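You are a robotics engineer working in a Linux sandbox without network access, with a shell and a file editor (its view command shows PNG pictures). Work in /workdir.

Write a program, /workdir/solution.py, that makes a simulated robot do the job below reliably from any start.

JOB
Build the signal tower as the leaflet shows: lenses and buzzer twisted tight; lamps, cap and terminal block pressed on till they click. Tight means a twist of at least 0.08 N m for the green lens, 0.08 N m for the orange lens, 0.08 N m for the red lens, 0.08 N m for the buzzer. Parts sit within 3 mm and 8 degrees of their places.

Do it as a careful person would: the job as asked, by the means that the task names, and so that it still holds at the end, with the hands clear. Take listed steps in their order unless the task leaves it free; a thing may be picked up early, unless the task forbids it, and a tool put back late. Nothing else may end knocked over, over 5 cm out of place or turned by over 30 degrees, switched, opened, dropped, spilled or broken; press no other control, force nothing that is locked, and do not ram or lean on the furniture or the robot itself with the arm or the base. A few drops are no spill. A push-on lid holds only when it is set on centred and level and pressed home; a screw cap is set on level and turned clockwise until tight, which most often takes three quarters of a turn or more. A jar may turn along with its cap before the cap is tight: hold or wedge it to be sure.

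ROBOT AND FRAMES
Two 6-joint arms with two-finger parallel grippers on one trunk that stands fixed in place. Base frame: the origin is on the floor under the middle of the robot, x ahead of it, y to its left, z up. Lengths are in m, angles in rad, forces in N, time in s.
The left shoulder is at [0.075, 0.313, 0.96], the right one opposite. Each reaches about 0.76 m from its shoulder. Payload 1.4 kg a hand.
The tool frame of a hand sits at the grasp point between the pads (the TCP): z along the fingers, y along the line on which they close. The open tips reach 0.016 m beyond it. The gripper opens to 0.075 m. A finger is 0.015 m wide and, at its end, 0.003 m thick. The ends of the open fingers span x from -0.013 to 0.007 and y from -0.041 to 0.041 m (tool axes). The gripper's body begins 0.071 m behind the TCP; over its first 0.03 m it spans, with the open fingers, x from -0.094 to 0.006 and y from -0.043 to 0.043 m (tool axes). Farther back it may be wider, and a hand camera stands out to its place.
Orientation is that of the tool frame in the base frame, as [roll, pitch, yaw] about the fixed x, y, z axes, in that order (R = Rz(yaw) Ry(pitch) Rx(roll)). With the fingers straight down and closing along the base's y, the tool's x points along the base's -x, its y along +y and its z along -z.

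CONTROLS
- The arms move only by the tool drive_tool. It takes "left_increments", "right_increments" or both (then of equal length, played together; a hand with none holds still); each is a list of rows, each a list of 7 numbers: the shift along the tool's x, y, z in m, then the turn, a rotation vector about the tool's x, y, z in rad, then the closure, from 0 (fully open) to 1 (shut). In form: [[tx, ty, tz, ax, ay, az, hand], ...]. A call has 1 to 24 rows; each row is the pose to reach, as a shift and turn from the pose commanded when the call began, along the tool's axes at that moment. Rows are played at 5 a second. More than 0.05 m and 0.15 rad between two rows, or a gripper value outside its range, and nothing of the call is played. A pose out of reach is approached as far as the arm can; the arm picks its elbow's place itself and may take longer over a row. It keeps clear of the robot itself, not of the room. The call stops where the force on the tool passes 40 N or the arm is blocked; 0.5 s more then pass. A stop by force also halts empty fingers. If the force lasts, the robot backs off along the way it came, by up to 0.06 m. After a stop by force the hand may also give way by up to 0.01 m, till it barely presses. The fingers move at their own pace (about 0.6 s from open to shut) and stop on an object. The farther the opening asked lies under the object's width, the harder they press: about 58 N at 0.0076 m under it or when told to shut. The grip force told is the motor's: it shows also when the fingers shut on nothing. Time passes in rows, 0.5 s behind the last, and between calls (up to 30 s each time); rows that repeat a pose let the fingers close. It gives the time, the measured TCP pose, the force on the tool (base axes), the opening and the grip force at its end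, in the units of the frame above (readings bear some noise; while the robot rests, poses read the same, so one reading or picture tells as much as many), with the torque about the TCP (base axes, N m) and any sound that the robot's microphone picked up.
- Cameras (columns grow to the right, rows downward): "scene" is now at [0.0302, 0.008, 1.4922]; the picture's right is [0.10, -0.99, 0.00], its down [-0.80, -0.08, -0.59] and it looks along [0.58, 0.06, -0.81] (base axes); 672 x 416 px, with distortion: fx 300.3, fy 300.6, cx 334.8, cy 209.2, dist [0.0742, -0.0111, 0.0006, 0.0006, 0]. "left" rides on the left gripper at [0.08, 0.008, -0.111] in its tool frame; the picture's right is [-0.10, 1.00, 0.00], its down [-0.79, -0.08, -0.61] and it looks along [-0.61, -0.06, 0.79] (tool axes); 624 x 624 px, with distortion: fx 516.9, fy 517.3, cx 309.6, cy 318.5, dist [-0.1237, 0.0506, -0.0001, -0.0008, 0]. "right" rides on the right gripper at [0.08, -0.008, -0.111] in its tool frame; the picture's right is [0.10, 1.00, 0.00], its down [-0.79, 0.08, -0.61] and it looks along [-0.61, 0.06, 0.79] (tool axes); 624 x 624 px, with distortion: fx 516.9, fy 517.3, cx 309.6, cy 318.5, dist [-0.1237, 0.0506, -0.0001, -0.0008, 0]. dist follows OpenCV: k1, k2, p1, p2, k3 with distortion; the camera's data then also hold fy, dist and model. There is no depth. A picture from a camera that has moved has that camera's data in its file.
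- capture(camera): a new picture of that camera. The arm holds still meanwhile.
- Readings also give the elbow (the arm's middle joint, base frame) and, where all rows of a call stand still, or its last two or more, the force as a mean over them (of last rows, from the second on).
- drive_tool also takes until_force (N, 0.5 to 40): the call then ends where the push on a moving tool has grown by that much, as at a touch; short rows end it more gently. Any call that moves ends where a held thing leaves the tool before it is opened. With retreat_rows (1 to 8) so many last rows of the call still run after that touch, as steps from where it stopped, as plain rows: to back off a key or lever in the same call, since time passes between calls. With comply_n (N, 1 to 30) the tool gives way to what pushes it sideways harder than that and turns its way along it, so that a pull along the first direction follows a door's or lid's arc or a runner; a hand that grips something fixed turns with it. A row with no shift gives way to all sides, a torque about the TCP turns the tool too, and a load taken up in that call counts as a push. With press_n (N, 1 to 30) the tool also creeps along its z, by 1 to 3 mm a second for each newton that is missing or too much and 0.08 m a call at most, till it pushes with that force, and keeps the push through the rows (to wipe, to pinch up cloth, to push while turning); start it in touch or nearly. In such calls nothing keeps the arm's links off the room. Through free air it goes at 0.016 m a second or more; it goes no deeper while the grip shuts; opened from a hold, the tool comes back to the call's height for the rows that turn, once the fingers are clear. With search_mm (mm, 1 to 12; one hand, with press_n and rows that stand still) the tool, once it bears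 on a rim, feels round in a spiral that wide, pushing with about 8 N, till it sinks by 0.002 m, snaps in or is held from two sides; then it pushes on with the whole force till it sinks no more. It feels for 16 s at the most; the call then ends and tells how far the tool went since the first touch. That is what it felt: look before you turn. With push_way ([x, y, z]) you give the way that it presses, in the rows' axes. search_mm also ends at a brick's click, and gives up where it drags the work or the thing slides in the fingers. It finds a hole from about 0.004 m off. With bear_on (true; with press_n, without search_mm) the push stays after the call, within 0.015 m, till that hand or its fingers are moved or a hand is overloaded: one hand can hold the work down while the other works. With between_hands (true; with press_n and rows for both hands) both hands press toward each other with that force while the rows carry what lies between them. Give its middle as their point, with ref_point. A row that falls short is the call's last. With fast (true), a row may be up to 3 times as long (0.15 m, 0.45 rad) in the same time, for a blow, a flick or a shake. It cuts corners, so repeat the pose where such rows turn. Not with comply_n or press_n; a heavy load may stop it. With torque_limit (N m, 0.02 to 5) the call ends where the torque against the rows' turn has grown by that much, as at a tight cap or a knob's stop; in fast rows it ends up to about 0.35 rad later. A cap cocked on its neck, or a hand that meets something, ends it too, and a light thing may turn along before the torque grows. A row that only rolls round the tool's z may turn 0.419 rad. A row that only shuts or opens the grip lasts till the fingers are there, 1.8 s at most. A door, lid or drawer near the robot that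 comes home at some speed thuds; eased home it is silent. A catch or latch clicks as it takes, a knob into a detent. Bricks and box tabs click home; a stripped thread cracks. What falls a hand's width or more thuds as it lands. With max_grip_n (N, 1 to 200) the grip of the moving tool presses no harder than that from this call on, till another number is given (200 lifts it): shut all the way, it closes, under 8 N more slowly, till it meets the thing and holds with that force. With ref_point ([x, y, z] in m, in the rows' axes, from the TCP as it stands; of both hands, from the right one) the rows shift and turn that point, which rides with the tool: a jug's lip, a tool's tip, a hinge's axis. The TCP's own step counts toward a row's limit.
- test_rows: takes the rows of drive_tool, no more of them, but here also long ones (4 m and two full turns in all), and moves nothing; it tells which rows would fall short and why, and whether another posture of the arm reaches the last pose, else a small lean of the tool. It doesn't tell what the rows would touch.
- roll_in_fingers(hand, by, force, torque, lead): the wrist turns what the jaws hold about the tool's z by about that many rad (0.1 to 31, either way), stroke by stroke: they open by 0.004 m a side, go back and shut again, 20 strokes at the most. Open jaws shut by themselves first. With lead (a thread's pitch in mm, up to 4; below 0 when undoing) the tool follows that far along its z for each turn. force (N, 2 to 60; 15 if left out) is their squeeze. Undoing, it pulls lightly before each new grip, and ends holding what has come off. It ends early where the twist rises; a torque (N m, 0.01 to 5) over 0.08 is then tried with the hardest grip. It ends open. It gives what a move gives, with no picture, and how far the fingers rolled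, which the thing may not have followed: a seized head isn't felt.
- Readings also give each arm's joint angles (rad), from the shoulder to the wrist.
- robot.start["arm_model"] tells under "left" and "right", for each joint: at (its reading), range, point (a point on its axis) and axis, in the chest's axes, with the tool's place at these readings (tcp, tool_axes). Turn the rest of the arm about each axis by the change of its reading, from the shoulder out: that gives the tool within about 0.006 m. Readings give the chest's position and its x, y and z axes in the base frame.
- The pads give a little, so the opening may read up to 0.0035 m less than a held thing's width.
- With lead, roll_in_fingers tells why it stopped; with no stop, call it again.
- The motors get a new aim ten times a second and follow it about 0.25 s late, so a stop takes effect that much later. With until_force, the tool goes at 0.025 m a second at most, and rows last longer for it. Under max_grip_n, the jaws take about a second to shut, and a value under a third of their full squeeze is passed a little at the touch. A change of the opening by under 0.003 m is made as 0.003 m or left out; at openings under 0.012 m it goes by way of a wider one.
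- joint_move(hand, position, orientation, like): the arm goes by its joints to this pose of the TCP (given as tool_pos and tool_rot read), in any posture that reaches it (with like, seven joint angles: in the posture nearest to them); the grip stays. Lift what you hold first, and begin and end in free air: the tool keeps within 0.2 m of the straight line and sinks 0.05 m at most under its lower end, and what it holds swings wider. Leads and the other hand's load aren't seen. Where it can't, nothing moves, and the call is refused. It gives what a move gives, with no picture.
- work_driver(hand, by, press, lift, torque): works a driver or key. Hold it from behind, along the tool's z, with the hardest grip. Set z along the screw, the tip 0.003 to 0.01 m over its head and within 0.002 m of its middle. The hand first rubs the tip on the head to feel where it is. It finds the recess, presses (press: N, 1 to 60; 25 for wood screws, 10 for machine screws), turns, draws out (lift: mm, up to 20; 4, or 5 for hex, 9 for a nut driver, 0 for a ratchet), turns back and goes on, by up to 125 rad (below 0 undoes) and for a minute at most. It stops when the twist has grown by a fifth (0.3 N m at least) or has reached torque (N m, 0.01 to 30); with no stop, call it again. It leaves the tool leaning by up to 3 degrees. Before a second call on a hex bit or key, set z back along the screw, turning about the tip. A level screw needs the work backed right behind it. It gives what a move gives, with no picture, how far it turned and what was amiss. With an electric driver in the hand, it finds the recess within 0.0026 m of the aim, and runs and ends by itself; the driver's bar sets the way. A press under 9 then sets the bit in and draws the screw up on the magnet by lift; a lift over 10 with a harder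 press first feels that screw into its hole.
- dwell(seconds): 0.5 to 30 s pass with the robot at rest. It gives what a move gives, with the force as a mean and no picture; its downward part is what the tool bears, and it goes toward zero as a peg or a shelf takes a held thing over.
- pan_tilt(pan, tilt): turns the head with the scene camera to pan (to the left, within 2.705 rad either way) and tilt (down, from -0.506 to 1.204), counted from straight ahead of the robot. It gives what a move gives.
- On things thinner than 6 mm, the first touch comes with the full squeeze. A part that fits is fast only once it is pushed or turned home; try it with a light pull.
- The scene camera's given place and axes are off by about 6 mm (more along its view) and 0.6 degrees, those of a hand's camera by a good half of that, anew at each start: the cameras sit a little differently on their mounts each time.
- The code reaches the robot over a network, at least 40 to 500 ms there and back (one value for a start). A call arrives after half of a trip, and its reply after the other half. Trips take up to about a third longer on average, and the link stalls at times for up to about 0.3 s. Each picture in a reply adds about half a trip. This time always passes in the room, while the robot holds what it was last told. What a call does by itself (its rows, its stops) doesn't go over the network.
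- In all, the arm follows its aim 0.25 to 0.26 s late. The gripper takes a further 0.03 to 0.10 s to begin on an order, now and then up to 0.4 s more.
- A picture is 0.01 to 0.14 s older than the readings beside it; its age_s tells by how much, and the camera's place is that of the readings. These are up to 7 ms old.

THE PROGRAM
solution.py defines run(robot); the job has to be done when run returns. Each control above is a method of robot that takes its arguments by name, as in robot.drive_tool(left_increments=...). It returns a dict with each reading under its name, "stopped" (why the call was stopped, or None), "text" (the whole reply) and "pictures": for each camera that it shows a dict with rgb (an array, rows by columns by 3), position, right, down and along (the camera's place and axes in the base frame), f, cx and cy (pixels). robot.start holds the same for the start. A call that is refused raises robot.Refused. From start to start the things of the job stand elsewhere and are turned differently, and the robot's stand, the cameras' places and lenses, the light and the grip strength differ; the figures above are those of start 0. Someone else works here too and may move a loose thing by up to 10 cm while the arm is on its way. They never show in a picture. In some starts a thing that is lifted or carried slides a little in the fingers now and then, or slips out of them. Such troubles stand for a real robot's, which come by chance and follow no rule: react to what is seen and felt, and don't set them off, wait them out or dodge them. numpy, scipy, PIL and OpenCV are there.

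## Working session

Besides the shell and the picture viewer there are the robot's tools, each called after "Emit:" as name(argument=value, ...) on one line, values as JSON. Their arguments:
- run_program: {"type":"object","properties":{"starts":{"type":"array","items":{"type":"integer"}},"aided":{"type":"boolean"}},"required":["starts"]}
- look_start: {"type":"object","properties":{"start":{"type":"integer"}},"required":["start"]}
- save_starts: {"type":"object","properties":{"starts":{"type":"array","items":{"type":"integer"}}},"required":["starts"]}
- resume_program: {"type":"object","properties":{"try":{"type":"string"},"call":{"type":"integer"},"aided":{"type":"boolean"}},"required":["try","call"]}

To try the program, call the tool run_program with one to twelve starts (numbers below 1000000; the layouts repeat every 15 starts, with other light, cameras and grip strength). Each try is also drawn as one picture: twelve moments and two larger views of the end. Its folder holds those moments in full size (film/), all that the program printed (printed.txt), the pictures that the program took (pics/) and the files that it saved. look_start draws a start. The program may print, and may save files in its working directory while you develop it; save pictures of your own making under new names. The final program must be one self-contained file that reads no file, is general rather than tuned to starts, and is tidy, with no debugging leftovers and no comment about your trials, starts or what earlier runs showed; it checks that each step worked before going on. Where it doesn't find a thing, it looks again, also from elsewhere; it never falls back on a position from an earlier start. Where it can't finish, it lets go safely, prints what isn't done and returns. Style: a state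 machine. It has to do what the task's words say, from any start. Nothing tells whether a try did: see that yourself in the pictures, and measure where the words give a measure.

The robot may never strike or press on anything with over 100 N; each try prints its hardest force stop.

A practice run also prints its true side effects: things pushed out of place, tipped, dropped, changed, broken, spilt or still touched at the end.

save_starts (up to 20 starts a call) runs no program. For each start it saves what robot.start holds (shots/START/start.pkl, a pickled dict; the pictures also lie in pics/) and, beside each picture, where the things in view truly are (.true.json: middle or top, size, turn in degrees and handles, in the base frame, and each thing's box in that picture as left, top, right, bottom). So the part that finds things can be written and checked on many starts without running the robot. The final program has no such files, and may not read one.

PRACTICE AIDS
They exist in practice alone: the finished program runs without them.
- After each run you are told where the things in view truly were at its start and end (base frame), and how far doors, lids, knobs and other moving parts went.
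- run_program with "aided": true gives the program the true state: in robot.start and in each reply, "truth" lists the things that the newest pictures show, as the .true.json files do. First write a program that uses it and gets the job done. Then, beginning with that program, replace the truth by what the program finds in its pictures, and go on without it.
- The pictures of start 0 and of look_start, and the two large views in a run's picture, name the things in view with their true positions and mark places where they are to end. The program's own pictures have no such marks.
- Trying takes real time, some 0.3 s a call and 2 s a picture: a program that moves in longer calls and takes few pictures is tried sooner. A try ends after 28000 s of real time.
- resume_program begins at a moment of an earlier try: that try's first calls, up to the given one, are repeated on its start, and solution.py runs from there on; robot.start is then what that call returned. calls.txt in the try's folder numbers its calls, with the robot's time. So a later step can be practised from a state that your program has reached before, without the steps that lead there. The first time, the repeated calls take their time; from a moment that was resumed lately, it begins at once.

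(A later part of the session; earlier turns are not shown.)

```bash
cd /workdir; cat src/e_arm.py src/f_steps.py
```

```text
class Setback(Exception):
    """A step didn't go as it should."""


class Arm:
    """One arm with its camera. Poses are true ones: the arm learns how far its readings are off."""
    STIFFNESS = np.array([80.0, 80.0, 80.0, 10.0, 10.0, 10.0])      # of the joints, N m per rad
    WIDEST = 0.075
    TRUNK = 0.3               # how far the camera keeps from the robot's middle
    ROW = (0.048, 0.145)      # the longest shift and turn of one row
    # What is learnt: each joint's offset and gain, the first joint's play, the shift of the
    # arm's base, and where the thing in view is.
    OFFSETS, GAINS, PLAY, BASE, MARK = slice(0, 6), slice(6, 12), 12, slice(13, 16), slice(16, 18)
    SPREAD = np.array([0.012, 0.018, 0.018, 0.06, 0.04, 0.045] + [0.008] * 6 + [0.001] + [0.004] * 3 + [1, 1])
    WANDER = np.array([0.0] * 3 + [0.001] * 3 + [0.0] * 7 + [0.2 * MM] * 3 + [0, 0])

    def __init__(self, robot, side):
        self.robot, self.side = robot, side
        self.chain = Chain(robot.start, side)
        self.errors = np.zeros(18)
        self.errors[self.PLAY] = 0.002
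        # Amid its workspace the tool is read nearly right, whatever the joints' offsets are.
        spread = np.diag(self.SPREAD)
        spread[self.BASE, self.OFFSETS] = -self.chain.frames(Chain.MIDDLE)[1][:3] * self.SPREAD[self.OFFSETS]
        self.doubt = spread @ spread.T
        self.motors = self.chain.rest
        self.slack = 0.0              # where the first joint lies in its play, from -1 to 1
        self.closure = 0.0
        self.heard = ""
        self.parked = False
        self.take_readings(robot.start)
        self.mount = inverse(self.read_pose) @ View(robot.start["pictures"][side]).place
        self.follow()

    # -- what the arm knows

    def take_readings(self, reply):
        side = self.side
        axes = Rotation.from_euler("xyz", reply[side + "_tool_rot"]).as_matrix()
        self.read_pose = pose(reply[side + "_tool_pos"], axes)
        angles = np.array(reply[side + "_joint angles"])[self.chain.joints]
        motors = self.chain.solve(self.read_pose, angles)
        if motors is None:
            motors = angles
        self.slack = float(np.clip(self.slack - (motors[0] - self.motors[0]) / self.play, -1, 1))
        self.motors = motors
        self.opening = reply[side + "_grip_width"]
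        self.squeeze = reply[side + "_grip_force"]
        self.twist = reply[side + "_ft_torque"][2]
        self.heard += "".join(line for line in reply["text"].splitlines() if line.startswith("heard"))

    @property
    def play(self):
        return max(self.errors[self.PLAY], 0.0005)

    def links(self, errors):
        angles = self.motors + errors[self.OFFSETS] + errors[self.GAINS] * (self.motors - Chain.MIDDLE)
        angles[0] += errors[self.PLAY] * self.slack
        return angles

    def motors_for(self, links):
        gains = self.errors[self.GAINS]
        return (links - self.errors[self.OFFSETS] + gains * Chain.MIDDLE) / (1 + gains)

    def tool_by(self, errors):
        return pose(errors[self.BASE]) @ self.chain.place(self.links(errors))

    @property
    def tool(self):
        return self.tool_by(self.errors)

    def height_doubt(self, tool):
        """By how much the tool's height may be off at about this pose."""
        links = self.chain.solve(self.eased(tool))
        rates = self.chain.frames(links)[1][2]
        row = np.r_[rates, rates * (links - Chain.MIDDLE), 0, UP, 0, 0]
        return float(np.sqrt(row @ self.doubt @ row))

    def expect(self, position, spread):
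        """Names the place of the thing that the next sightings are of."""
        self.errors[self.MARK] = position[:2]
        self.doubt[self.MARK, :] = self.doubt[:, self.MARK] = 0
        self.doubt[self.MARK, self.MARK] = np.eye(2) * spread ** 2

    def learn(self, place, height, tilt_noise=0.008):
        """Takes in a sighting of an upright thing of known height; gives its corrected pose."""
        seen = inverse(self.tool) @ place

        def misfit(errors):
            thing = self.tool_by(errors) @ seen
            return np.r_[thing[:2, 3] - errors[self.MARK], thing[2, 3] - height, thing[:2, 2]]

        doubt = self.doubt + np.diag(self.WANDER ** 2)
        noise = np.diag(np.square([0.7 * MM] * 3 + [tilt_noise] * 2))
        estimate = self.errors
        for _ in range(3):
            miss = misfit(estimate)
            rates = np.array([(misfit(estimate + step) - miss) / 1e-6 for step in np.eye(18) * 1e-6]).T
            surprise = miss + rates @ (self.errors - estimate)
            weight = np.linalg.inv(rates @ doubt @ rates.T + noise)
            gain = doubt @ rates.T @ weight
            estimate = self.errors - gain @ surprise
        if surprise @ weight @ surprise < 40:
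            self.errors, self.doubt = estimate, doubt - gain @ rates @ doubt
        else:
            self.doubt += np.diag(np.square(4 * self.WANDER))
            self.expect(place[:3, 3], 0.005)
        return self.tool @ seen

    def look(self):
        tool = self.tool
        view = View(self.robot.capture(camera=self.side)["pictures"][self.side], tool @ self.mount)
        view.covers = [(fingers(self.opening), tool)]
        return view

    def find_fingers(self):
        """Corrects the camera's place on the hand by where the fingers show."""
        view = self.look()
        shape, tool = view.covers.pop()
        fit = locate(view, Shape(lines=shape.lines), tool, 0.013, 0.01, 0.01)
        if fit.support > 0.7:
            self.mount = inverse(fit.place) @ view.place
        return fit.support > 0.7

    # -- moving

    def follow(self):
        """Takes the measured pose as the commanded one."""
        self.aim, self.aim_pose = self.motors, self.read_pose
        self.course, self.lean = self.links(self.errors)[0], self.slack
        self.trim = np.zeros(3)

    def can_reach(self, goal, elbow=0.55):
        """Whether the joints take the tool there, clear of the trunk and their limits, with the elbow bent this far."""
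        links = self.chain.solve(nudged(goal, -self.errors[self.BASE]))
        if links is None or np.linalg.norm((goal @ self.mount)[:2, 3]) < self.TRUNK:
            return False
        motors = self.motors_for(links)
        return bool(min(links[2], motors[2]) > elbow
                    and (np.minimum(motors - self.chain.low, self.chain.high - motors) > 0.06).all())

    def reaches_over(self, tool, rise, margin):
        """Whether it reaches the pose and the way up from it, also if they are nearer or farther by the margin."""
        spare = margin * unit((tool[:3, 3] - self.chain.points[0]) * [1, 1, 0])
        return all(self.can_reach(nudged(tool, shift)) for shift in (spare, spare + UP * rise, -spare))

    def eased(self, goal):
        """The goal, with the fingers leant, and if need be turned, as far as it takes to reach it."""
        outward = unit(np.cross(goal[:3, 3] - self.chain.points[0], UP))
        for swing, lean in itertools.product((0, 0.3, -0.3, 0.6, -0.6), sorted(0.04 * np.arange(-12, 23), key=abs)):
            option = nudged(nudged(goal, rotation=outward * lean), rotation=UP * swing)
            if self.can_reach(option, 0.65):
                return option
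        raise Setback("a pose is out of reach")

    def command_for(self, goal, force=(0, 0, 0)):
        """The motor angles that put the tool at the goal, or push with the force from there."""
        links = self.chain.solve(nudged(goal, self.trim - self.errors[self.BASE]), self.links(self.errors))
        if links is None:
            raise Setback("a pose is out of reach")
        if abs(links[0] - self.course) > 0.0005:
            self.course, self.lean = links[0], -np.sign(links[0] - self.course)
        motors = self.motors_for(links) + self.chain.frames(links)[1][:3].T @ force / self.STIFFNESS
        motors[0] -= self.play * self.lean
        return np.clip(motors, self.chain.low + 0.01, self.chain.high - 0.01)

    def play_rows(self, commands, **options):
        for first in range(0, len(commands), 24):
            back = inverse(self.aim_pose)
            places = [self.chain.place(angles) for angles in commands[first:first + 24]]
            rows = [[*carry(back, p[:3, 3]), *turn_vector(back[:3, :3] @ p[:3, :3]), self.closure] for p in places]
            reply = self.robot.drive_tool(**{self.side + "_increments": np.array(rows).tolist()}, **options)
            self.aim, self.aim_pose = commands[first:first + 24][-1], places[-1]
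            self.take_readings(reply)
            if reply["stopped"] or "out of reach" in reply["text"]:
                self.follow()
                raise Setback(f"the {self.side} arm stopped: {reply['stopped'] or 'a pose is out of reach'}")

    def glide(self, commands, pace=1.0, least=2):
        """Goes through the motor angles, starting and ending gently."""
        knots = np.array([self.aim, *commands])
        spans = [np.abs(b - a) * [22, 22, 16, 12, 9, 9] for a, b in zip(knots, knots[1:])]
        length = np.cumsum([0.0] + [max(span.max(), span[1:4].sum() / 2, 1e-6) for span in spans])
        for count in itertools.count(max(least, int(np.ceil(1.5 * length[-1] / pace)))):
            share = np.linspace(0, 1, count + 1)
            along = length[-1] * share ** 2 * (3 - 2 * share)
            path = np.array([np.interp(along, length, column) for column in knots.T]).T
            places = [self.chain.place(angles) for angles in path]
            rows = np.array([difference(b, a) for a, b in zip(places, places[1:])])
            if (np.linalg.norm(rows.reshape(-1, 2, 3), axis=2) < self.ROW).all():
                break
        self.play_rows([*path[1:], path[-1]])

    def move(self, *goals, force=(0, 0, 0), pace=1.0, least=2):
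        self.glide([self.command_for(goal, force) for goal in goals], pace, least)

    def travel(self, *goals):
        """A move through free air, on which the fingers may lean otherwise than asked."""
        self.trim, self.parked = np.zeros(3), False
        self.move(*(self.eased(goal) for goal in goals))

    def settle(self, goal, level=0.6 * MM, height=1.2 * MM, tries=5):
        """Moves to the goal and works off what the joints' friction leaves of the way."""
        for _ in range(tries):
            self.move(goal, pace=0.5)
            miss = goal[:3, 3] - self.tool[:3, 3]
            if np.hypot(*miss[:2]) < level and abs(miss[2]) < height:
                break
            self.trim = np.clip(self.trim + 0.8 * miss, -0.012, 0.012)

    def relax(self):
        """Stops pushing, and stays where it is."""
        self.glide([self.motors])
        self.trim = np.zeros(3)

    def push(self, goal, force):
        """Pushes down from the goal for a moment; tells whether something clicked."""
        self.heard = ""
        forces = np.interp(np.arange(24), [-1, 9, 13, 22], [0, force, force, 0])
        with suppress(Setback):
            self.play_rows([self.command_for(goal, -UP * value) for value in forces])
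        return "snap" in self.heard or "click" in self.heard

    def rock(self, goal, centre):
        """Rocks what it holds to and fro under a light push, so that it slips into a narrow seat."""
        waves = np.sin(np.linspace(0, 2 * np.pi, 48)[:, None] * [4, 5, 3])
        self.trim = np.zeros(3)
        with suppress(Setback):
            self.play_rows([self.command_for(nudged(swung(goal, centre, 0.07 * z), (0.003 * x, 0.003 * y, 0)), -4 * UP)
                            for x, y, z in waves])

    def slide(self, goal, floor):
        """Slides toward the goal under a light push, till it is there, held up or sunk to the floor."""
        start, self.trim = pose(self.tool[:3, 3], goal[:3, :3]), np.zeros(3)
        way = unit((goal - start)[:3, 3] * [1, 1, 0])
        for lead in np.arange(0.002, 0.03, 0.002):
            if (goal - self.tool)[:3, 3] @ way < 0.6 * MM:
                return True
            if self.tool[2, 3] < floor or lead - (self.tool - start)[:3, 3] @ way > 0.014:
                break
            self.move(nudged(start, way * lead), force=-3 * UP, least=3)
        return False

    def drag(self, goal, width):
        """Draws a heavy thing of this width along the bench, as hard as it takes; tells whether it got there."""
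        force = 6
        for _ in range(25):
            start, way = self.tool[:3, 3], (goal - self.tool)[:3, 3] * [1, 1, 0]
            if force > 20 or abs(self.opening - width) > 0.005:
                break
            if np.linalg.norm(way) < 0.01:
                return True
            with suppress(Setback):
                self.move(nudged(goal, 0.01 * unit(way) - way), force=force * unit(way) + 4 * UP, pace=0.5, least=4)
            force += 1.5 if (self.tool[:3, 3] - start) @ unit(way) < 0.005 else 0
        return False

    def set_opening(self, opening):
        self.closure = float(np.clip(1 - opening / self.WIDEST, 0, 1))
        self.play_rows([self.motors] * 3)

    def grip(self, force):
        self.closure, self.trim = 1.0, np.zeros(3)
        for _ in range(4):
            before = self.opening
            self.play_rows([self.motors] * 4, max_grip_n=force)
            if self.squeeze > 0.6 * force or abs(self.opening - before) < 0.0005:
                break

    def aside(self, height):
        """A pose out of the head's view of the tower, and out of the other arm's way."""
        heading = 0.5 if self.side == "left" else -0.12
        position = self.chain.points[0] + 0.27 * turn(UP * heading)[:, 0]
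        return pose([*position[:2], height], tool_axes(heading, 0.35))

    def park(self):
        goal = self.aside(1.08)
        reply = self.robot.joint_move(hand=self.side, position=goal[:3, 3].tolist(),
                                      orientation=Rotation.from_matrix(goal[:3, :3]).as_euler("xyz").tolist())
        self.take_readings(reply)
        self.follow()
        self.parked = True
        if not reply["stopped"]:
            self.aim, self.aim_pose = self.chain.solve(goal, self.motors), goal


# ---------------------------------------------------------------- the leaflet

@dataclass(frozen=True)
class Step:
    kind: Kind
    way: str           # "lay", "press" or "twist"
    top: float         # height of the part's top when it is home
    tips: float        # how far under its top the fingertips take it
    meets: float       # how far above home it enters its seat
    clears: float      # how far above home it passes over all else

    @property
    def grip(self):
        """How hard the fingers hold it."""
        return 55 if self.kind is TERMINAL else 15 if self.kind is JOINT else 30

    @property
    def release(self):
        """How much wider the fingers open to let it go."""
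        return 0.02 if self.kind.round else 0.009

    def grasp(self, place, heading, pitch):
        """The tool's pose that takes the part at this place, with the fingertips just off the floor at the lowest."""
        top = place[:3, 3]
        floor = next((z for z in FLOORS if z < top[2] - 0.002), FLOORS[-1])
        tool = grasp_pose(top, min(self.tips, max(top[2] - floor - 0.0007, 0.004)), heading, pitch)
        return backed(tool, 0.0, 0.0048 - 0.007 * pitch) if self.kind is JOINT else tool      # between its rails

    def width_for(self, tool, place):
        """How wide the part at this place is between the fingers of this tool."""
        return self.kind.width if self.kind.round or abs(tool[:3, 1] @ place[:3, 0]) > 0.7 else 0.014


def leaflet():
    steps = [Step(TERMINAL, "press", SOCKET.top + 0.018, 0.012, 0.008, 0.037)]
    neck = FOOT.top
    for colour in COLOURS:
        steps += [Step(JOINT, "lay", neck - 0.006, 0.010, 0.011, 0.011),
                  Step(LAMPS[colour], "press", neck + 0.037, 0.028, 0.009, 0.009),
                  Step(LENSES[colour], "twist", neck + 0.037, 0.034, 0.006, 0.043)]
        neck += 0.037
    return steps + [Step(JOINT, "lay", neck - 0.006, 0.010, 0.011, 0.011),
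                    Step(SOUNDER, "twist", neck + 0.026, 0.026, 0.006, 0.006),
                    Step(LID, "press", neck + 0.034, 0.011, 0.006, 0.006)]


PITCHES = np.arange(0.35, 0.9, 0.05)      # how far the fingers may lean outward
SWINGS = np.array([0, 0.25, -0.25, 0.5, -0.5])      # headings to try, from the arm's bearing
MARGINS = ((0.025, 0.004), (0.008, 0.004), (0.006, 0.001))      # spare reach and clearance, best first
FINGERTIP = np.array([6.0, 0.0, 16.6]) * MM
# Balls round the camera and the gripper's body, as (x, y, z, radius) in the tool's frame.
BODY = np.array([(86, 0, -119, 23), (45, 0, -125, 20), (-20, 25, -85, 30), (-20, -25, -85, 30),
                 (-70, 25, -90, 30), (-70, -25, -90, 30), (-44, 0, -140, 42), (-44, 0, -210, 48)]) * MM


def grasp_pose(top, tips, heading, pitch):
    """The tool's pose that takes a part, given the middle of its top."""
    axes = tool_axes(heading, pitch)
    return pose(top - UP * tips - axes @ FINGERTIP - turn(UP * heading)[:, 0] * 0.002, axes)


def first(choices):
    return next(choices, None)


def heading_of(tool):
    return float(np.arctan2(-tool[0, 1], tool[1, 1]))


def headings(place, angles, bearing):
    """The headings at these angles to a thing, from either end, nearest to the bearing first."""
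    swings = [wrap(yaw_of(place) + angle - bearing, np.pi) for angle in angles]
    return [bearing + swing for swing in sorted(swings, key=abs)]


def backed(tool, rise, back=0.0):
    """The tool's pose raised, and drawn back against its heading."""
    return nudged(tool, UP * rise - turn(UP * heading_of(tool))[:, 0] * back)


def swung(tool, centre, angle):
    """The tool's pose turned about the upright through a point."""
    return upright(centre, angle) @ pose(-centre) @ tool


def hand_is_clear(tool, opening, posts, gap):
    """Whether the hand stays off the boards and off things given as (top's middle, radius)."""
    finger = np.linspace(FINGER_SOLID, FINGER_SOLID[:, None], 8).reshape(-1, 3) + [0, opening / 2, 0]
    centres = carry(tool, np.vstack([BODY[:, :3], finger, finger * [1, -1, 1]]))
    radii = np.r_[BODY[:, 3], np.zeros(2 * len(finger))] + gap
    return bool((centres[:, 2] - radii > BOARD_TOP)[:len(BODY)].all()) and all(
        (np.hypot(np.maximum(np.linalg.norm(centres[:, :2] - top[:2], axis=1) - radius, 0),
                  np.maximum(centres[:, 2] - top[2], 0)) > radii).all() for top, radius in posts)


@dataclass
class Plan:
    arm: Arm
    pitch: float
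    take: float        # headings, where the part is taken and where it is put
    put: float
```

```bash
cd /workdir; cat src/a_head.py src/b_shape.py; cat devrun.py; cat ed.py lg.sh
```

```text
"""Builds the signal tower of the leaflet with two arms, guided by the hand cameras."""
import copy
import itertools
from contextlib import suppress
from dataclasses import dataclass, field, replace

import cv2
import numpy as np
from numpy.lib.stride_tricks import sliding_window_view
from scipy.spatial import ConvexHull
from scipy.spatial.transform import Rotation

MM = 0.001
UP = np.array([0.0, 0.0, 1.0])


# ---------------------------------------------------------------- poses (4 x 4 matrices)

def pose(position=(0, 0, 0), axes=None):
    matrix = np.eye(4)
    matrix[:3, 3] = position
    if axes is not None:
        matrix[:3, :3] = axes
    return matrix


def turn(vector):
    vector = np.asarray(vector, float)
    return cv2.Rodrigues(vector)[0] if vector.ndim == 1 else Rotation.from_rotvec(vector).as_matrix()


def turn_vector(axes):
    return cv2.Rodrigues(np.ascontiguousarray(axes))[0].ravel()


def inverse(matrix):
    return pose(-matrix[:3, :3].T @ matrix[:3, 3], matrix[:3, :3].T)


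def carry(matrix, points):
    return np.asarray(points) @ matrix[:3, :3].T + matrix[:3, 3]


def nudged(matrix, shift=(0, 0, 0), rotation=(0, 0, 0)):
    """The pose shifted and turned about its own origin, both along the outer axes."""
    return pose(matrix[:3, 3] + shift, turn(rotation) @ matrix[:3, :3])


def difference(goal, start):
    """The shift and turn, as six numbers, that nudge start to goal."""
    return np.r_[goal[:3, 3] - start[:3, 3], turn_vector(goal[:3, :3] @ start[:3, :3].T)]


def unit(vector):
    return vector / (np.linalg.norm(vector, axis=-1, keepdims=True) + 1e-12)


def wrap(angle, period=2 * np.pi):
    return (angle + period / 2) % period - period / 2


def tilt_between(a, b):
    return float(np.arccos(np.clip(a @ b, -1, 1)))


def yaw_of(matrix):
    return float(np.arctan2(matrix[1, 0], matrix[0, 0]))


def upright(position, yaw=0.0):
    return pose(position, turn(UP * yaw))


def tool_axes(heading, pitch):
    """Fingers down, leaning toward the heading by pitch, and closing level across it."""
    return turn(UP * heading) @ turn([0, -pitch, 0]) @ np.diag([-1.0, 1.0, -1.0])


# ---------------------------------------------------------------- shapes of the parts

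@dataclass
class Shape:
    """Edges that a camera can see, and the solids that hide them, in a thing's own frame.

    A profile is a list of (radius, height, weight) rows, from the top outward and down. Its
    corners count in full where they form an outline, and by their weight elsewhere.
    """
    profiles: list = field(default_factory=list)
    lines: list = field(default_factory=list)     # (from, to, weight)
    tubes: list = field(default_factory=list)     # (inner radius, outer radius, bottom, top)
    blocks: list = field(default_factory=list)    # convex solids, as (normals, offsets)

    def __add__(self, other):
        return Shape(self.profiles + other.profiles, self.lines + other.lines,
                     self.tubes + other.tubes, self.blocks + other.blocks)

    def shifted(self, shift):
        """The shape moved in its own frame; round shapes move only along their axis."""
        return Shape([rows + [0, shift[2], 0] for rows in self.profiles],
                     [(a + shift, b + shift, weight) for a, b, weight in self.lines],
                     [(a, b, low + shift[2], high + shift[2]) for a, b, low, high in self.tubes],
                     [(normals, offsets + normals @ shift) for normals, offsets in self.blocks])

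    def edges(self, eye, spacing):
        """Points, directions and weights along the edges that show from the eye."""
        found = [edge for rows in self.profiles for edge in profile_edges(rows, eye, spacing)]
        found += [line_edge(a, b, weight, spacing) for a, b, weight in self.lines]
        points, along, weights = (np.concatenate(column) for column in zip(*found))
        seen = (weights > 0) & ~self.hides(points, eye)
        return points[seen], along[seen], weights[seen]

    def hides(self, points, eye, margin=-0.3 * MM):
        """Which of the points lie behind the solids, grown by the margin."""
        ray = eye - points + 1e-9
        hidden = np.zeros(len(points), bool)
        level = (ray[:, :2] ** 2).sum(1)
        nearest = -(points[:, :2] * ray[:, :2]).sum(1) / level
        miss = (points[:, :2] ** 2).sum(1) / level - nearest ** 2
        for inner, outer, low, high in self.tubes:
            ends = (np.array([[low - margin], [high + margin]]) - points[:, 2]) / ray[:, 2]
            half = np.sqrt(np.maximum((outer + margin) ** 2 / level - miss, 0))
            enter = np.maximum(np.maximum(ends.min(0), nearest - half), 0)
            leave = np.minimum(np.minimum(ends.max(0), nearest + half), 1)
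            bore = np.sqrt(np.maximum((inner - margin) ** 2 * (inner > 0) / level - miss, 0))
            hidden |= (enter < leave) & ((enter < nearest - bore) | (leave > nearest + bore))
        for normals, offsets in self.blocks:
            rate = ray @ normals.T
            cross = (offsets + margin - points @ normals.T) / rate
            enter = np.where(rate < 0, cross, 0).max(1)
            hidden |= np.maximum(enter, 0) < np.where(rate > 0, cross, 1).min(1)
        return hidden


def line_edge(a, b, weight, spacing):
    count = max(2, int(np.linalg.norm(b - a) / spacing))
    share = np.linspace(0, 1, count + 2)[1:-1, None]
    return a + share * (b - a), np.tile(unit(b - a), (count, 1)), np.full(count, float(weight))


def profile_edges(rows, eye, spacing):
    away, bearing = np.hypot(*eye[:2]), np.arctan2(eye[1], eye[0])
    steps = np.diff(rows[:, :2], axis=0)
    normals = np.c_[-steps[:, 1], steps[:, 0]]
    for (radius, height, weight), before, after in zip(rows[1:], normals, normals[1:]):
        angle = np.linspace(0, 2 * np.pi, max(12, int(2 * np.pi * radius / spacing)), endpoint=False)
        toward = np.c_[away * np.cos(angle) - radius, np.full(len(angle), eye[2] - height)]
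        facing = (toward @ before > 0).astype(int) + (toward @ after > 0)
        convex = before[0] * after[1] - before[1] * after[0] < 0
        out = np.c_[np.cos(angle + bearing), np.sin(angle + bearing), np.zeros(len(angle))]
        yield (radius * out + UP * height, np.cross(UP, out),
               np.choose(facing, [0.0, float(convex), weight]))
    for (radius, top, _), (other, bottom, _) in zip(rows, rows[1:]):
        if radius == other and top - bottom > 2 * MM and away > radius:
            for angle in bearing + np.array([1, -1]) * np.arccos(radius / away):
                side = radius * np.array([np.cos(angle), np.sin(angle), 0])
                yield line_edge(side + UP * top, side + UP * bottom, 1, spacing * 0.6)


def turned(profile, tubes):
    """A round shape from millimetres."""
    return Shape([np.array(profile) * [MM, MM, 1]], tubes=[tuple(np.array(t) * MM) for t in tubes])


def cuboid(low, high, solid=True):
    """A box from millimetres; one that isn't solid is only the rim of an opening."""
    low, high = np.array(low) * MM, np.array(high) * MM
    corners = [np.array([x, y, 0]) for x, y in
               ((low[0], low[1]), (high[0], low[1]), (high[0], high[1]), (low[0], high[1]))]
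    sides = list(zip(corners, corners[1:] + corners[:1]))
    lines = [(a + UP * high[2], b + UP * high[2], 1) for a, b in sides]
    if not solid:
        return Shape(lines=lines)
    lines += [(a + UP * low[2], b + UP * low[2], 0.7) for a, b in sides]
    lines += [(a + UP * low[2], a + UP * high[2], 1) for a in corners]
    return Shape(lines=lines, blocks=[(np.vstack([np.eye(3), -np.eye(3)]), np.r_[high, -low])])


# Each part's origin is the middle of its top.
POST = turned([(4.2, -9, 0), (4.2, -1.2, 0.5), (5.4, 0, 0.3), (19.7, 0, 1), (22.2, 0, 0),
               (23.5, -1.3, 0), (23.5, -11, 0), (27.5, -11, 0), (28, -11.5, 0), (28, -35, 0),
               (32, -35, 0), (34, -37, 0), (34, -39, 0), (0, -39, 0)],
              [(4.2, 22.2, -11, -1.2), (5.4, 22.2, -1.5, 0), (4.2, 23.5, -11.5, -1.3),
               (0, 28, -36, -11.5), (0, 34, -39, -37)])
LENS = turned([(20, -20, 0), (20, 0, 0.7), (22.4, 0, 0), (23.6, -1.5, 0), (23.6, -10.8, 0.3),
               (28, -10.8, 0.2), (28, -43.1, 0), (24, -43.1, 0)],
              [(20, 22.4, -2, 0), (20, 23.6, -12, -1.5), (20, 28, -43.1, -10.8)])
LAMP = turned([(4.2, -9, 0), (4.2, -1.2, 0.4), (5.7, 0, 0.3), (7.1, 0, 0.6), (13, 0, 0.4),
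               (13, -11.7, 0), (13.1, -11.7, 0), (13.1, -37, 0), (0, -37, 0)],
              [(5.7, 13, -12, 0), (4.2, 13, -10, -1.2), (0, 13.1, -37, -9)])
RING = turned([(26, -4.9, 0), (24.85, -4.9, 0), (24.85, 0, 0.1), (28, 0, 0.1), (28, -4.9, 0), (26, -4.9, 0)],
              [(24.85, 28, -4.9, 0)])
BUZZER = turned([(0, 0, 0), (22.2, 0, 0.2), (23.5, -1.3, 0.2), (23.5, -5.7, 0), (27.2, -5.7, 0),
                 (28, -6.4, 0.2), (28, -32, 0), (0, -32, 0)],
                [(0, 22.2, -2, 0), (0, 23.5, -7, -1.3), (0, 28, -32, -6.4)])
CAP = turned([(0, 0, 0), (26, 0, 0.2), (28, -2.1, 0.2), (28, -14, 0), (0, -14, 0)],
             [(0, 26, -2.2, 0), (0, 28, -14, -2.1)])
BLOCK = cuboid((-17, -7.05, -17.7), (17, 7.05, 0))
TONGUE = cuboid((-14, -3.8, -25.6), (14, 3.8, -17.7))
HEADER = cuboid((-18.1, -8, -10), (18.1, 8, 0)) + cuboid((-14.5, -4.5, 0), (14.5, 4.5, 0), solid=False)
HEADER_AT = np.array([52.2, -35.0, -28.5]) * MM      # from the top of the post
PLATE = cuboid((-75, -60, -51), (75, 60, -39.6)) + HEADER.shifted(HEADER_AT)
RAILS = cuboid((-30, 10.5, -12), (30, 15.5, -5)) + cuboid((-30, -15.5, -12), (30, -10.5, -5))

FINGER_OUTLINE = MM * np.array([(6.8, 18.7, -39.0), (6.7, 7.4, -11.7), (6.5, 2.6, 16.2), (5.1, 0.2, 16.9),
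                                (-7.5, -0.4, 13.1), (-41.0, 1.5, -24.9)])
FINGER_SOLID = MM * np.array([(6.8, 18.7, -39.0), (6.5, 2.6, 16.2), (5.1, 0.2, 16.9), (-7.5, 0.0, 13.1),
                              (-7.5, 2.6, 13.1), (-65.0, 2.9, -52.0), (-65.0, 24.0, -52.0),
                              (6.8, 2.9, -52.0), (6.8, 24.0, -52.0)])


def fingers(opening):
    """Both fingers in the tool's frame, outlined as the hand's camera sees them."""
    shape = Shape()
    for side in (1, -1):
        outline, solid = ((rows + [0, opening / 2, 0]) * [1, side, 1] for rows in (FINGER_OUTLINE, FINGER_SOLID))
        faces = ConvexHull(solid).equations
        shape += Shape(lines=[(a, b, 1) for a, b in zip(outline, outline[1:])],
                       blocks=[(faces[:, :3], -faces[:, 3])])
    return shape


# ================= dev only
import pickle, time, traceback, os
LOGF=open('dev.txt','w'); FITS=[]; CNT=dict(pic=0,call=0); B=None
def fmt(x):
    if isinstance(x,np.ndarray) and x.shape==(6,): return '[%.1f %.1f %.1f|%.1f %.1f %.1f]'%(*(x[:3]*1e3),*np.degrees(x[3:]))
    if isinstance(x,np.ndarray): return '['+' '.join('%.1f'%v for v in x.ravel()*1e3)+']'
    if isinstance(x,float): return '%.3g'%x
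    return str(x)
def note(*a): print(*map(fmt,a),file=LOGF,flush=True)
def keep(view,shape,guess,f,args,who,t):
    FITS.append(dict(n=len(FITS),pic=CNT['pic'],who=who,cam=view.place,side=CNT.get('side'),shape=vars(shape),covers=[(vars(s),p.copy()) for s,p in view.covers],guess=guess.copy(),place=f.place,args=args,support=f.support,score=f.score,step=B.done))
    note('  fit',len(FITS)-1,who,difference(f.place,guess),'sup %.2f sc %.2f n %d %.1fs'%(f.support,f.score,f.count,time.process_time()-t)); return f
_locate=locate
def locate(view,shape,guess,shift,tilt,spin=0.0,**k):
    t=time.process_time(); return keep(view,shape,guess,_locate(view,shape,guess,shift,tilt,spin,**k),(shift,tilt,spin),traceback.extract_stack(limit=2)[0].name,t)
_refine=refine
def refine(view,shape,place,guess,*a,**k):
    t=time.process_time(); f=_refine(view,shape,place,guess,*a,**k); who=traceback.extract_stack(limit=2)[0].name
    return keep(view,shape,guess,f,None,who,t) if who in('check',) else f
SKIP=('stops so far','left_','right_','chest','head','time','left joints','right joints')
class Wrap:
    def __init__(s,r): s.r=r; s.start=r.start; s.Refused=r.Refused; s.last=None
    def __getattr__(s,name):
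        def call(**k):
            CNT['call']+=1; r=getattr(s.r,name)(**k)
            if name=='capture':
                CNT['pic']+=1; CNT['side']=k['camera']; s.truth=r.get('truth')
                if k['camera']=='scene': note('  scene pic',CNT['pic'])
            else:
                s.last=r; extra=[l[:90] for l in r['text'].split('\n') if not l.startswith(SKIP)]
                if extra: note('  !!',CNT['call'],name,extra,*([] if not B.plan else ['tool',B.arm.tool[:3,3],'w',r[B.arm.side+'_grip_width']]))
            return r
        return call
def wrap_state(name):
    f=getattr(Builder,name)
    def g(self):
        note('##',name,self.done,self.step.kind.name,'call',CNT['call'],'foot',self.foot[:2,3])
        try: r=f(self)
        except Exception as e: note('  XX',name,self.done,self.step.kind.name,repr(e)[:130]); raise
        if name in('choose','approach') and self.plan: note('  plan',self.arm.side,self.plan.pitch,self.plan.take,self.plan.put,'part',self.part[:3,3],yaw_of(self.part))
        if name in('take','line_up','seat','press','back_off') and self.held is not None: state(self,name)
        return r
    setattr(Builder,name,g)
_settle=Arm.settle
def settle(self,goal,*a,**k):
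    c=CNT['call']; _settle(self,goal,*a,**k); note('  settle',CNT['call']-c,difference(self.tool,goal),'trim',self.trim)
Arm.settle=settle
_learn=Arm.learn
def learn(self,place,height,*a):
    e=self.errors[:16].copy(); r=_learn(self,place,height,*a)
    if (e==self.errors[:16]).all(): note('  REJECT',self.side,'dz',(place[2,3]-height)*1e3,'tilt',np.degrees(tilt_between(place[:3,2],UP)))
    return r
Arm.learn=learn
JL=[]
_rows=Arm.play_rows
def play_rows(self,commands,**k):
    a0=self.aim.copy(); m0=self.motors.copy()
    try: _rows(self,commands,**k)
    finally:
        st=[f.name for f in traceback.extract_stack()]
        JL.append(dict(side=self.side,call=CNT['call'],a0=a0,m0=m0,cmd=np.array(commands),m1=self.motors.copy(),st=st[-8:-1],F=B.robot.last[self.side+'_wrist_force'],w=self.opening,g=self.squeeze,step=B.done,held=B.held is not None))
Arm.play_rows=play_rows
_push=Arm.push
def push(self,goal,force):
    r=_push(self,goal,force); state(B,'push %d %s'%(force,r)); return r
Arm.push=push
_relax=Arm.relax
def relax(self):
    if traceback.extract_stack(limit=2)[0].name=='twist': state(B,'stroke')
    _relax(self)
Arm.relax=relax
def state(b,tag):
    a=b.arm; r=b.robot.last; s=a.side
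    d=difference(a.tool@b.held,b.tool_for(0)@b.held)
    note('   ',tag,d,'F',r[s+'_wrist_force'],'Tz',r[s+'_ft_torque'][2],'w',r[s+'_grip_width'],r[s+'_grip_force'])
def run(robot):
    global B
    for n in STATES:
        if hasattr(Builder,n): wrap_state(n)
    b=B=Builder(Wrap(robot))
    try: PREP(b); b.run()
    finally:
        for a in b.arms: note(a.side,'off',np.degrees(a.errors[:6]).round(1).tolist(),'gain',(a.errors[6:12]*100).round(1).tolist(),'play',a.errors[12])
        note('END done',b.done); pickle.dump(FITS,open('fits.pkl','wb')); pickle.dump((JL,{a.side:vars(a.chain) for a in b.arms}),open('joints.pkl','wb'))
STATES='start survey calibrate choose approach take bring line_up seat press back_off put_back tamp regrip twist release check recover give_up draw_back'.split()
def PREP(b): pass

_slide=Arm.slide
def slide(self,goal,floor):
    c=CNT['call']; r=_slide(self,goal,floor); h=turn(UP*B.plan.put); d=difference(self.tool@B.held,B.tool_for(0)@B.held)
    note('    slide',r,CNT['call']-c,h.T@d[:3]); return r
Arm.slide=slide

_take_hold=Builder.take_hold
def take_hold(self,place):
    try: _take_hold(self,place)
    finally:
        h=turn(UP*heading_of(self.arm.tool)); tip=carry(self.arm.tool,FINGERTIP)
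        note('   hold w',self.arm.opening*1e3,'tip-part (heading frame)',h.T@(tip-place[:3,3]),'pitch',self.plan.pitch,'take-yaw',np.degrees(wrap(heading_of(self.arm.tool)-yaw_of(place),np.pi)))
Builder.take_hold=take_hold
def sub(f,a,b):
    f='/workdir/src/'+f if '/' not in f else f
    s=open(f).read(); assert s.count(a)==1,(f,s.count(a),a); open(f,'w').write(s.replace(a,b))
def between(f,a,b,new):
    f='/workdir/src/'+f if '/' not in f else f
    s=open(f).read(); i=s.index(a); j=s.index(b,i+1) if b else len(s); open(f,'w').write(s[:i]+new+s[j:])
#!/bin/bash
# lg.sh run [extra exclude]
grep -v "\['stops so far: [0-9]*'\]" runs/$1*/dev.txt | grep -v "^  settle\|^  plan${2:+\\|$2}" | cut -c1-170
```

```bash
cd /workdir; bash lg.sh 036_start124 "^  fit" | tail -70
```

```text
## bring 0 terminal block call 46 foot [423.5 142.5]
## line_up 0 terminal block call 51 foot [424.0 141.8]
    line_up [-0.4 -0.0 10.3|-0.2 -0.1 -0.1] F [0.2, -0.3, -0.1] Tz -0.05 w 0.013 54.4
## seat 0 terminal block call 62 foot [423.0 141.4]
    slide False 8 [-3.4 0.4 6.3]
    slide False 9 [0.6 -0.3 4.5]
    seat [0.5 0.5 4.5|-2.3 2.4 -0.6] F [-3.8, -5.5, 5.7] Tz 0 w 0.013 54.2
## press 0 terminal block call 81 foot [423.0 141.4]
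    push 19 False [-1.7 0.5 6.1|0.3 0.6 -0.3] F [-6.9, -8.0, 1.5] Tz -0.09 w 0.013 54
    press [-1.7 0.5 6.1|0.3 0.6 -0.3] F [-6.9, -8.0, 1.5] Tz -0.09 w 0.013 54
## back_off 0 terminal block call 82 foot [423.0 141.4]
    back_off [-0.1 -3.1 9.0|-0.6 0.5 -0.6] F [-0.7, -0.9, -1.4] Tz 0.02 w 0.013 53.9
## bring 0 terminal block call 85 foot [422.2 142.3]
## line_up 0 terminal block call 89 foot [423.8 141.6]
    line_up [0.3 -0.6 10.6|-0.3 0.2 -0.5] F [-2.0, -0.9, 0.6] Tz 0 w 0.013 53.5
## seat 0 terminal block call 96 foot [423.2 141.3]
    slide True 3 [-0.7 0.5 5.4]
    slide False 8 [-3.7 0.6 6.5]
    slide False 9 [0.7 0.5 4.3]
    seat [-0.2 0.8 4.3|-2.5 2.4 -0.7] F [-4.1, -5.8, 5.4] Tz -0.03 w 0.013 54
## press 0 terminal block call 118 foot [423.2 141.3]
    push 24 False [-1.3 -0.0 6.8|0.1 0.5 -0.4] F [-2.5, -1.2, 0.3] Tz -0.06 w 0.013 53.7
    press [-1.3 -0.0 6.8|0.1 0.5 -0.4] F [-2.5, -1.2, 0.3] Tz -0.06 w 0.013 53.7
## back_off 0 terminal block call 119 foot [423.2 141.3]
    back_off [-0.4 -2.7 8.6|-0.4 0.7 -0.9] F [0.0, 0.1, -1.6] Tz 0.02 w 0.013 53.5
## bring 0 terminal block call 122 foot [422.5 142.1]
## line_up 0 terminal block call 125 foot [423.4 142.0]
    line_up [0.1 -0.3 12.3|0.1 0.2 -0.0] F [0.0, -0.1, 0.7] Tz -0.01 w 0.013 54.2
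## seat 0 terminal block call 139 foot [423.0 143.6]
    seat [0.1 -0.5 1.6|-0.2 0.2 -0.4] F [0.1, 1.0, 2.4] Tz -0.04 w 0.013 54.3
## press 0 terminal block call 141 foot [423.0 143.6]
  !! 142 drive_tool ['stopped in row 12 (right hand): the arm was blocked; the commanded pose is now the measure'] tool [469.3 165.8 788.0] w 0.013
    push 29 False [1.0 3.4 1.0|1.8 -0.2 -1.1] F [-6.7, -7.5, 8.0] Tz 0.02 w 0.013 53.8
    press [1.0 3.4 1.0|1.8 -0.2 -1.1] F [-6.7, -7.5, 8.0] Tz 0.02 w 0.013 53.8
## back_off 0 terminal block call 142 foot [423.0 143.6]
    back_off [1.8 3.6 2.4|-1.3 0.4 -0.7] F [-0.5, 0.3, -1.8] Tz -0.19 w 0.013 53.9
## release 0 terminal block call 145 foot [422.7 141.1]
## check 0 terminal block call 148 foot [422.7 141.1]
## regrip 0 terminal block call 149 foot [422.7 141.1]
   hold w 13.2 tip-part (heading frame) [-0.2 -0.7 -12.3] pitch 0.75 take-yaw 1.31
## back_off 0 terminal block call 158 foot [422.7 141.1]
    back_off [-5.1 -13.2 -1.2|-3.1 2.7 0.5] F [6.5, 5.0, -0.8] Tz 0.11 w 0.013 54.2
## release 0 terminal block call 161 foot [422.4 142.8]
  XX release 0 terminal block Setback('a pose is out of reach')
## recover 0 terminal block call 163 foot [422.4 142.8]
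## release 0 terminal block call 163 foot [422.4 142.8]
  !! 164 drive_tool ['right hand out of reach, approached as far as the arm can: row 3 (row 3: the arm is stretc'] tool [477.2 168.7 796.9] w 0.0218
  XX release 0 terminal block Setback('the right arm stopped: a pose is out of reach')
## recover 0 terminal block call 164 foot [422.4 142.8]
## release 0 terminal block call 164 foot [422.4 142.8]
  XX release 0 terminal block Setback('a pose is out of reach')
## recover 0 terminal block call 166 foot [422.4 142.8]
## release 0 terminal block call 166 foot [422.4 142.8]
  XX release 0 terminal block Setback('a pose is out of reach')
## recover 0 terminal block call 168 foot [422.4 142.8]
## release 0 terminal block call 168 foot [422.4 142.8]
  XX release 0 terminal block Setback('a pose is out of reach')
## recover 0 terminal block call 170 foot [422.4 142.8]
## release 0 terminal block call 170 foot [422.4 142.8]
  XX release 0 terminal block Setback('a pose is out of reach')
## recover 0 terminal block call 172 foot [422.4 142.8]
## release 0 terminal block call 172 foot [422.4 142.8]
  XX release 0 terminal block Setback('a pose is out of reach')
## recover 0 terminal block call 174 foot [422.4 142.8]
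## release 0 terminal block call 174 foot [422.4 142.8]
  XX release 0 terminal block Setback('a pose is out of reach')
## give_up 0 terminal block call 176 foot [422.4 142.8]
left off [0.3, 0.1, -0.2, -1.0, 1.4, 1.6] gain [0.1, -0.1, 0.1, -0.1, -0.4, 0.2] play 0.0018
right off [0.3, 1.1, -0.0, 2.6, 1.1, -1.4] gain [0.3, 0.2, 0.1, 0.2, 0.1, 0.1] play 0.00175
END done 0
```

```bash
cd /workdir; ls runs/036_start124 | head -20; cat runs/036_start124/printed.txt; sed -n 138,165p runs/036_start124/calls.txt | cut -c1-200; bash lg.sh 036_start124 | grep -n -A12 "call 142 foot" | head -60
```

```text
calls.txt
dev.txt
film
film.png
fits.pkl
joints.pkl
pics
printed.txt
solution.py
terminal block: it isn't home
terminal block: it isn't home
terminal block: it isn't home
terminal block: a pose is out of reach
terminal block: the right arm stopped: a pose is out of reach
terminal block: a pose is out of reach
terminal block: a pose is out of reach
terminal block: a pose is out of reach
terminal block: a pose is out of reach
terminal block: a pose is out of reach
terminal block: a pose is out of reach
Not done: terminal block, joint ring, green lamp, green lens, joint ring, orange lamp, orange lens, joint ring, red lamp, red lens, joint ring, buzzer, cap
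138 294.8 s drive_tool
139 295.2 s capture
140 299.5 s drive_tool
141 301.4 s drive_tool
142 304.7 s drive_tool
143 306.1 s drive_tool
144 308.2 s drive_tool
145 308.5 s capture
146 312.6 s drive_tool
147 314.1 s drive_tool
148 316.9 s drive_tool
149 317.2 s capture
150 319.9 s drive_tool
151 323.1 s drive_tool
152 324.6 s drive_tool
153 326.0 s drive_tool
154 327.4 s drive_tool
155 328.8 s drive_tool
156 330.4 s drive_tool
157 331.8 s drive_tool
158 333.5 s drive_tool
159 334.9 s drive_tool
160 338.1 s drive_tool
161 338.4 s capture
162 343.5 s drive_tool
163 344.9 s drive_tool
164 346.4 s drive_tool
165 347.8 s drive_tool
97:## back_off 0 terminal block call 142 foot [423.0 143.6]
98-  fit 52 see_held [0.1 0.3 0.0|-0.1 -0.2 -0.4] sup 0.69 sc 0.51 n 158 0.3s
99-  fit 53 see_held [0.2 0.6 0.0|-0.1 -0.3 -0.4] sup 0.70 sc 0.51 n 158 0.3s
100-  fit 54 see_tower [-0.5 -2.9 0.3|0.2 -0.0 0.0] sup 0.83 sc 0.51 n 264 0.5s
101-    back_off [1.8 3.6 2.4|-1.3 0.4 -0.7] F [-0.5, 0.3, -1.8] Tz -0.19 w 0.013 53.9
102-## release 0 terminal block call 145 foot [422.7 141.1]
103-## check 0 terminal block call 148 foot [422.7 141.1]
104-  fit 55 check [-3.3 -6.1 -3.2|0.5 -0.3 2.9] sup 0.55 sc 0.47 n 148 0.4s
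105-  fit 56 check [-7.1 -16.3 -10.2|11.9 -7.3 -0.0] sup 0.58 sc 0.41 n 121 0.4s
106-## regrip 0 terminal block call 149 foot [422.7 141.1]
107-   hold w 13.2 tip-part (heading frame) [-0.2 -0.7 -12.3] pitch 0.75 take-yaw 1.31
108-## back_off 0 terminal block call 158 foot [422.7 141.1]
109-  fit 57 see_held [1.4 0.1 0.1|1.2 -0.3 0.1] sup 0.47 sc 0.33 n 141 0.3s
```

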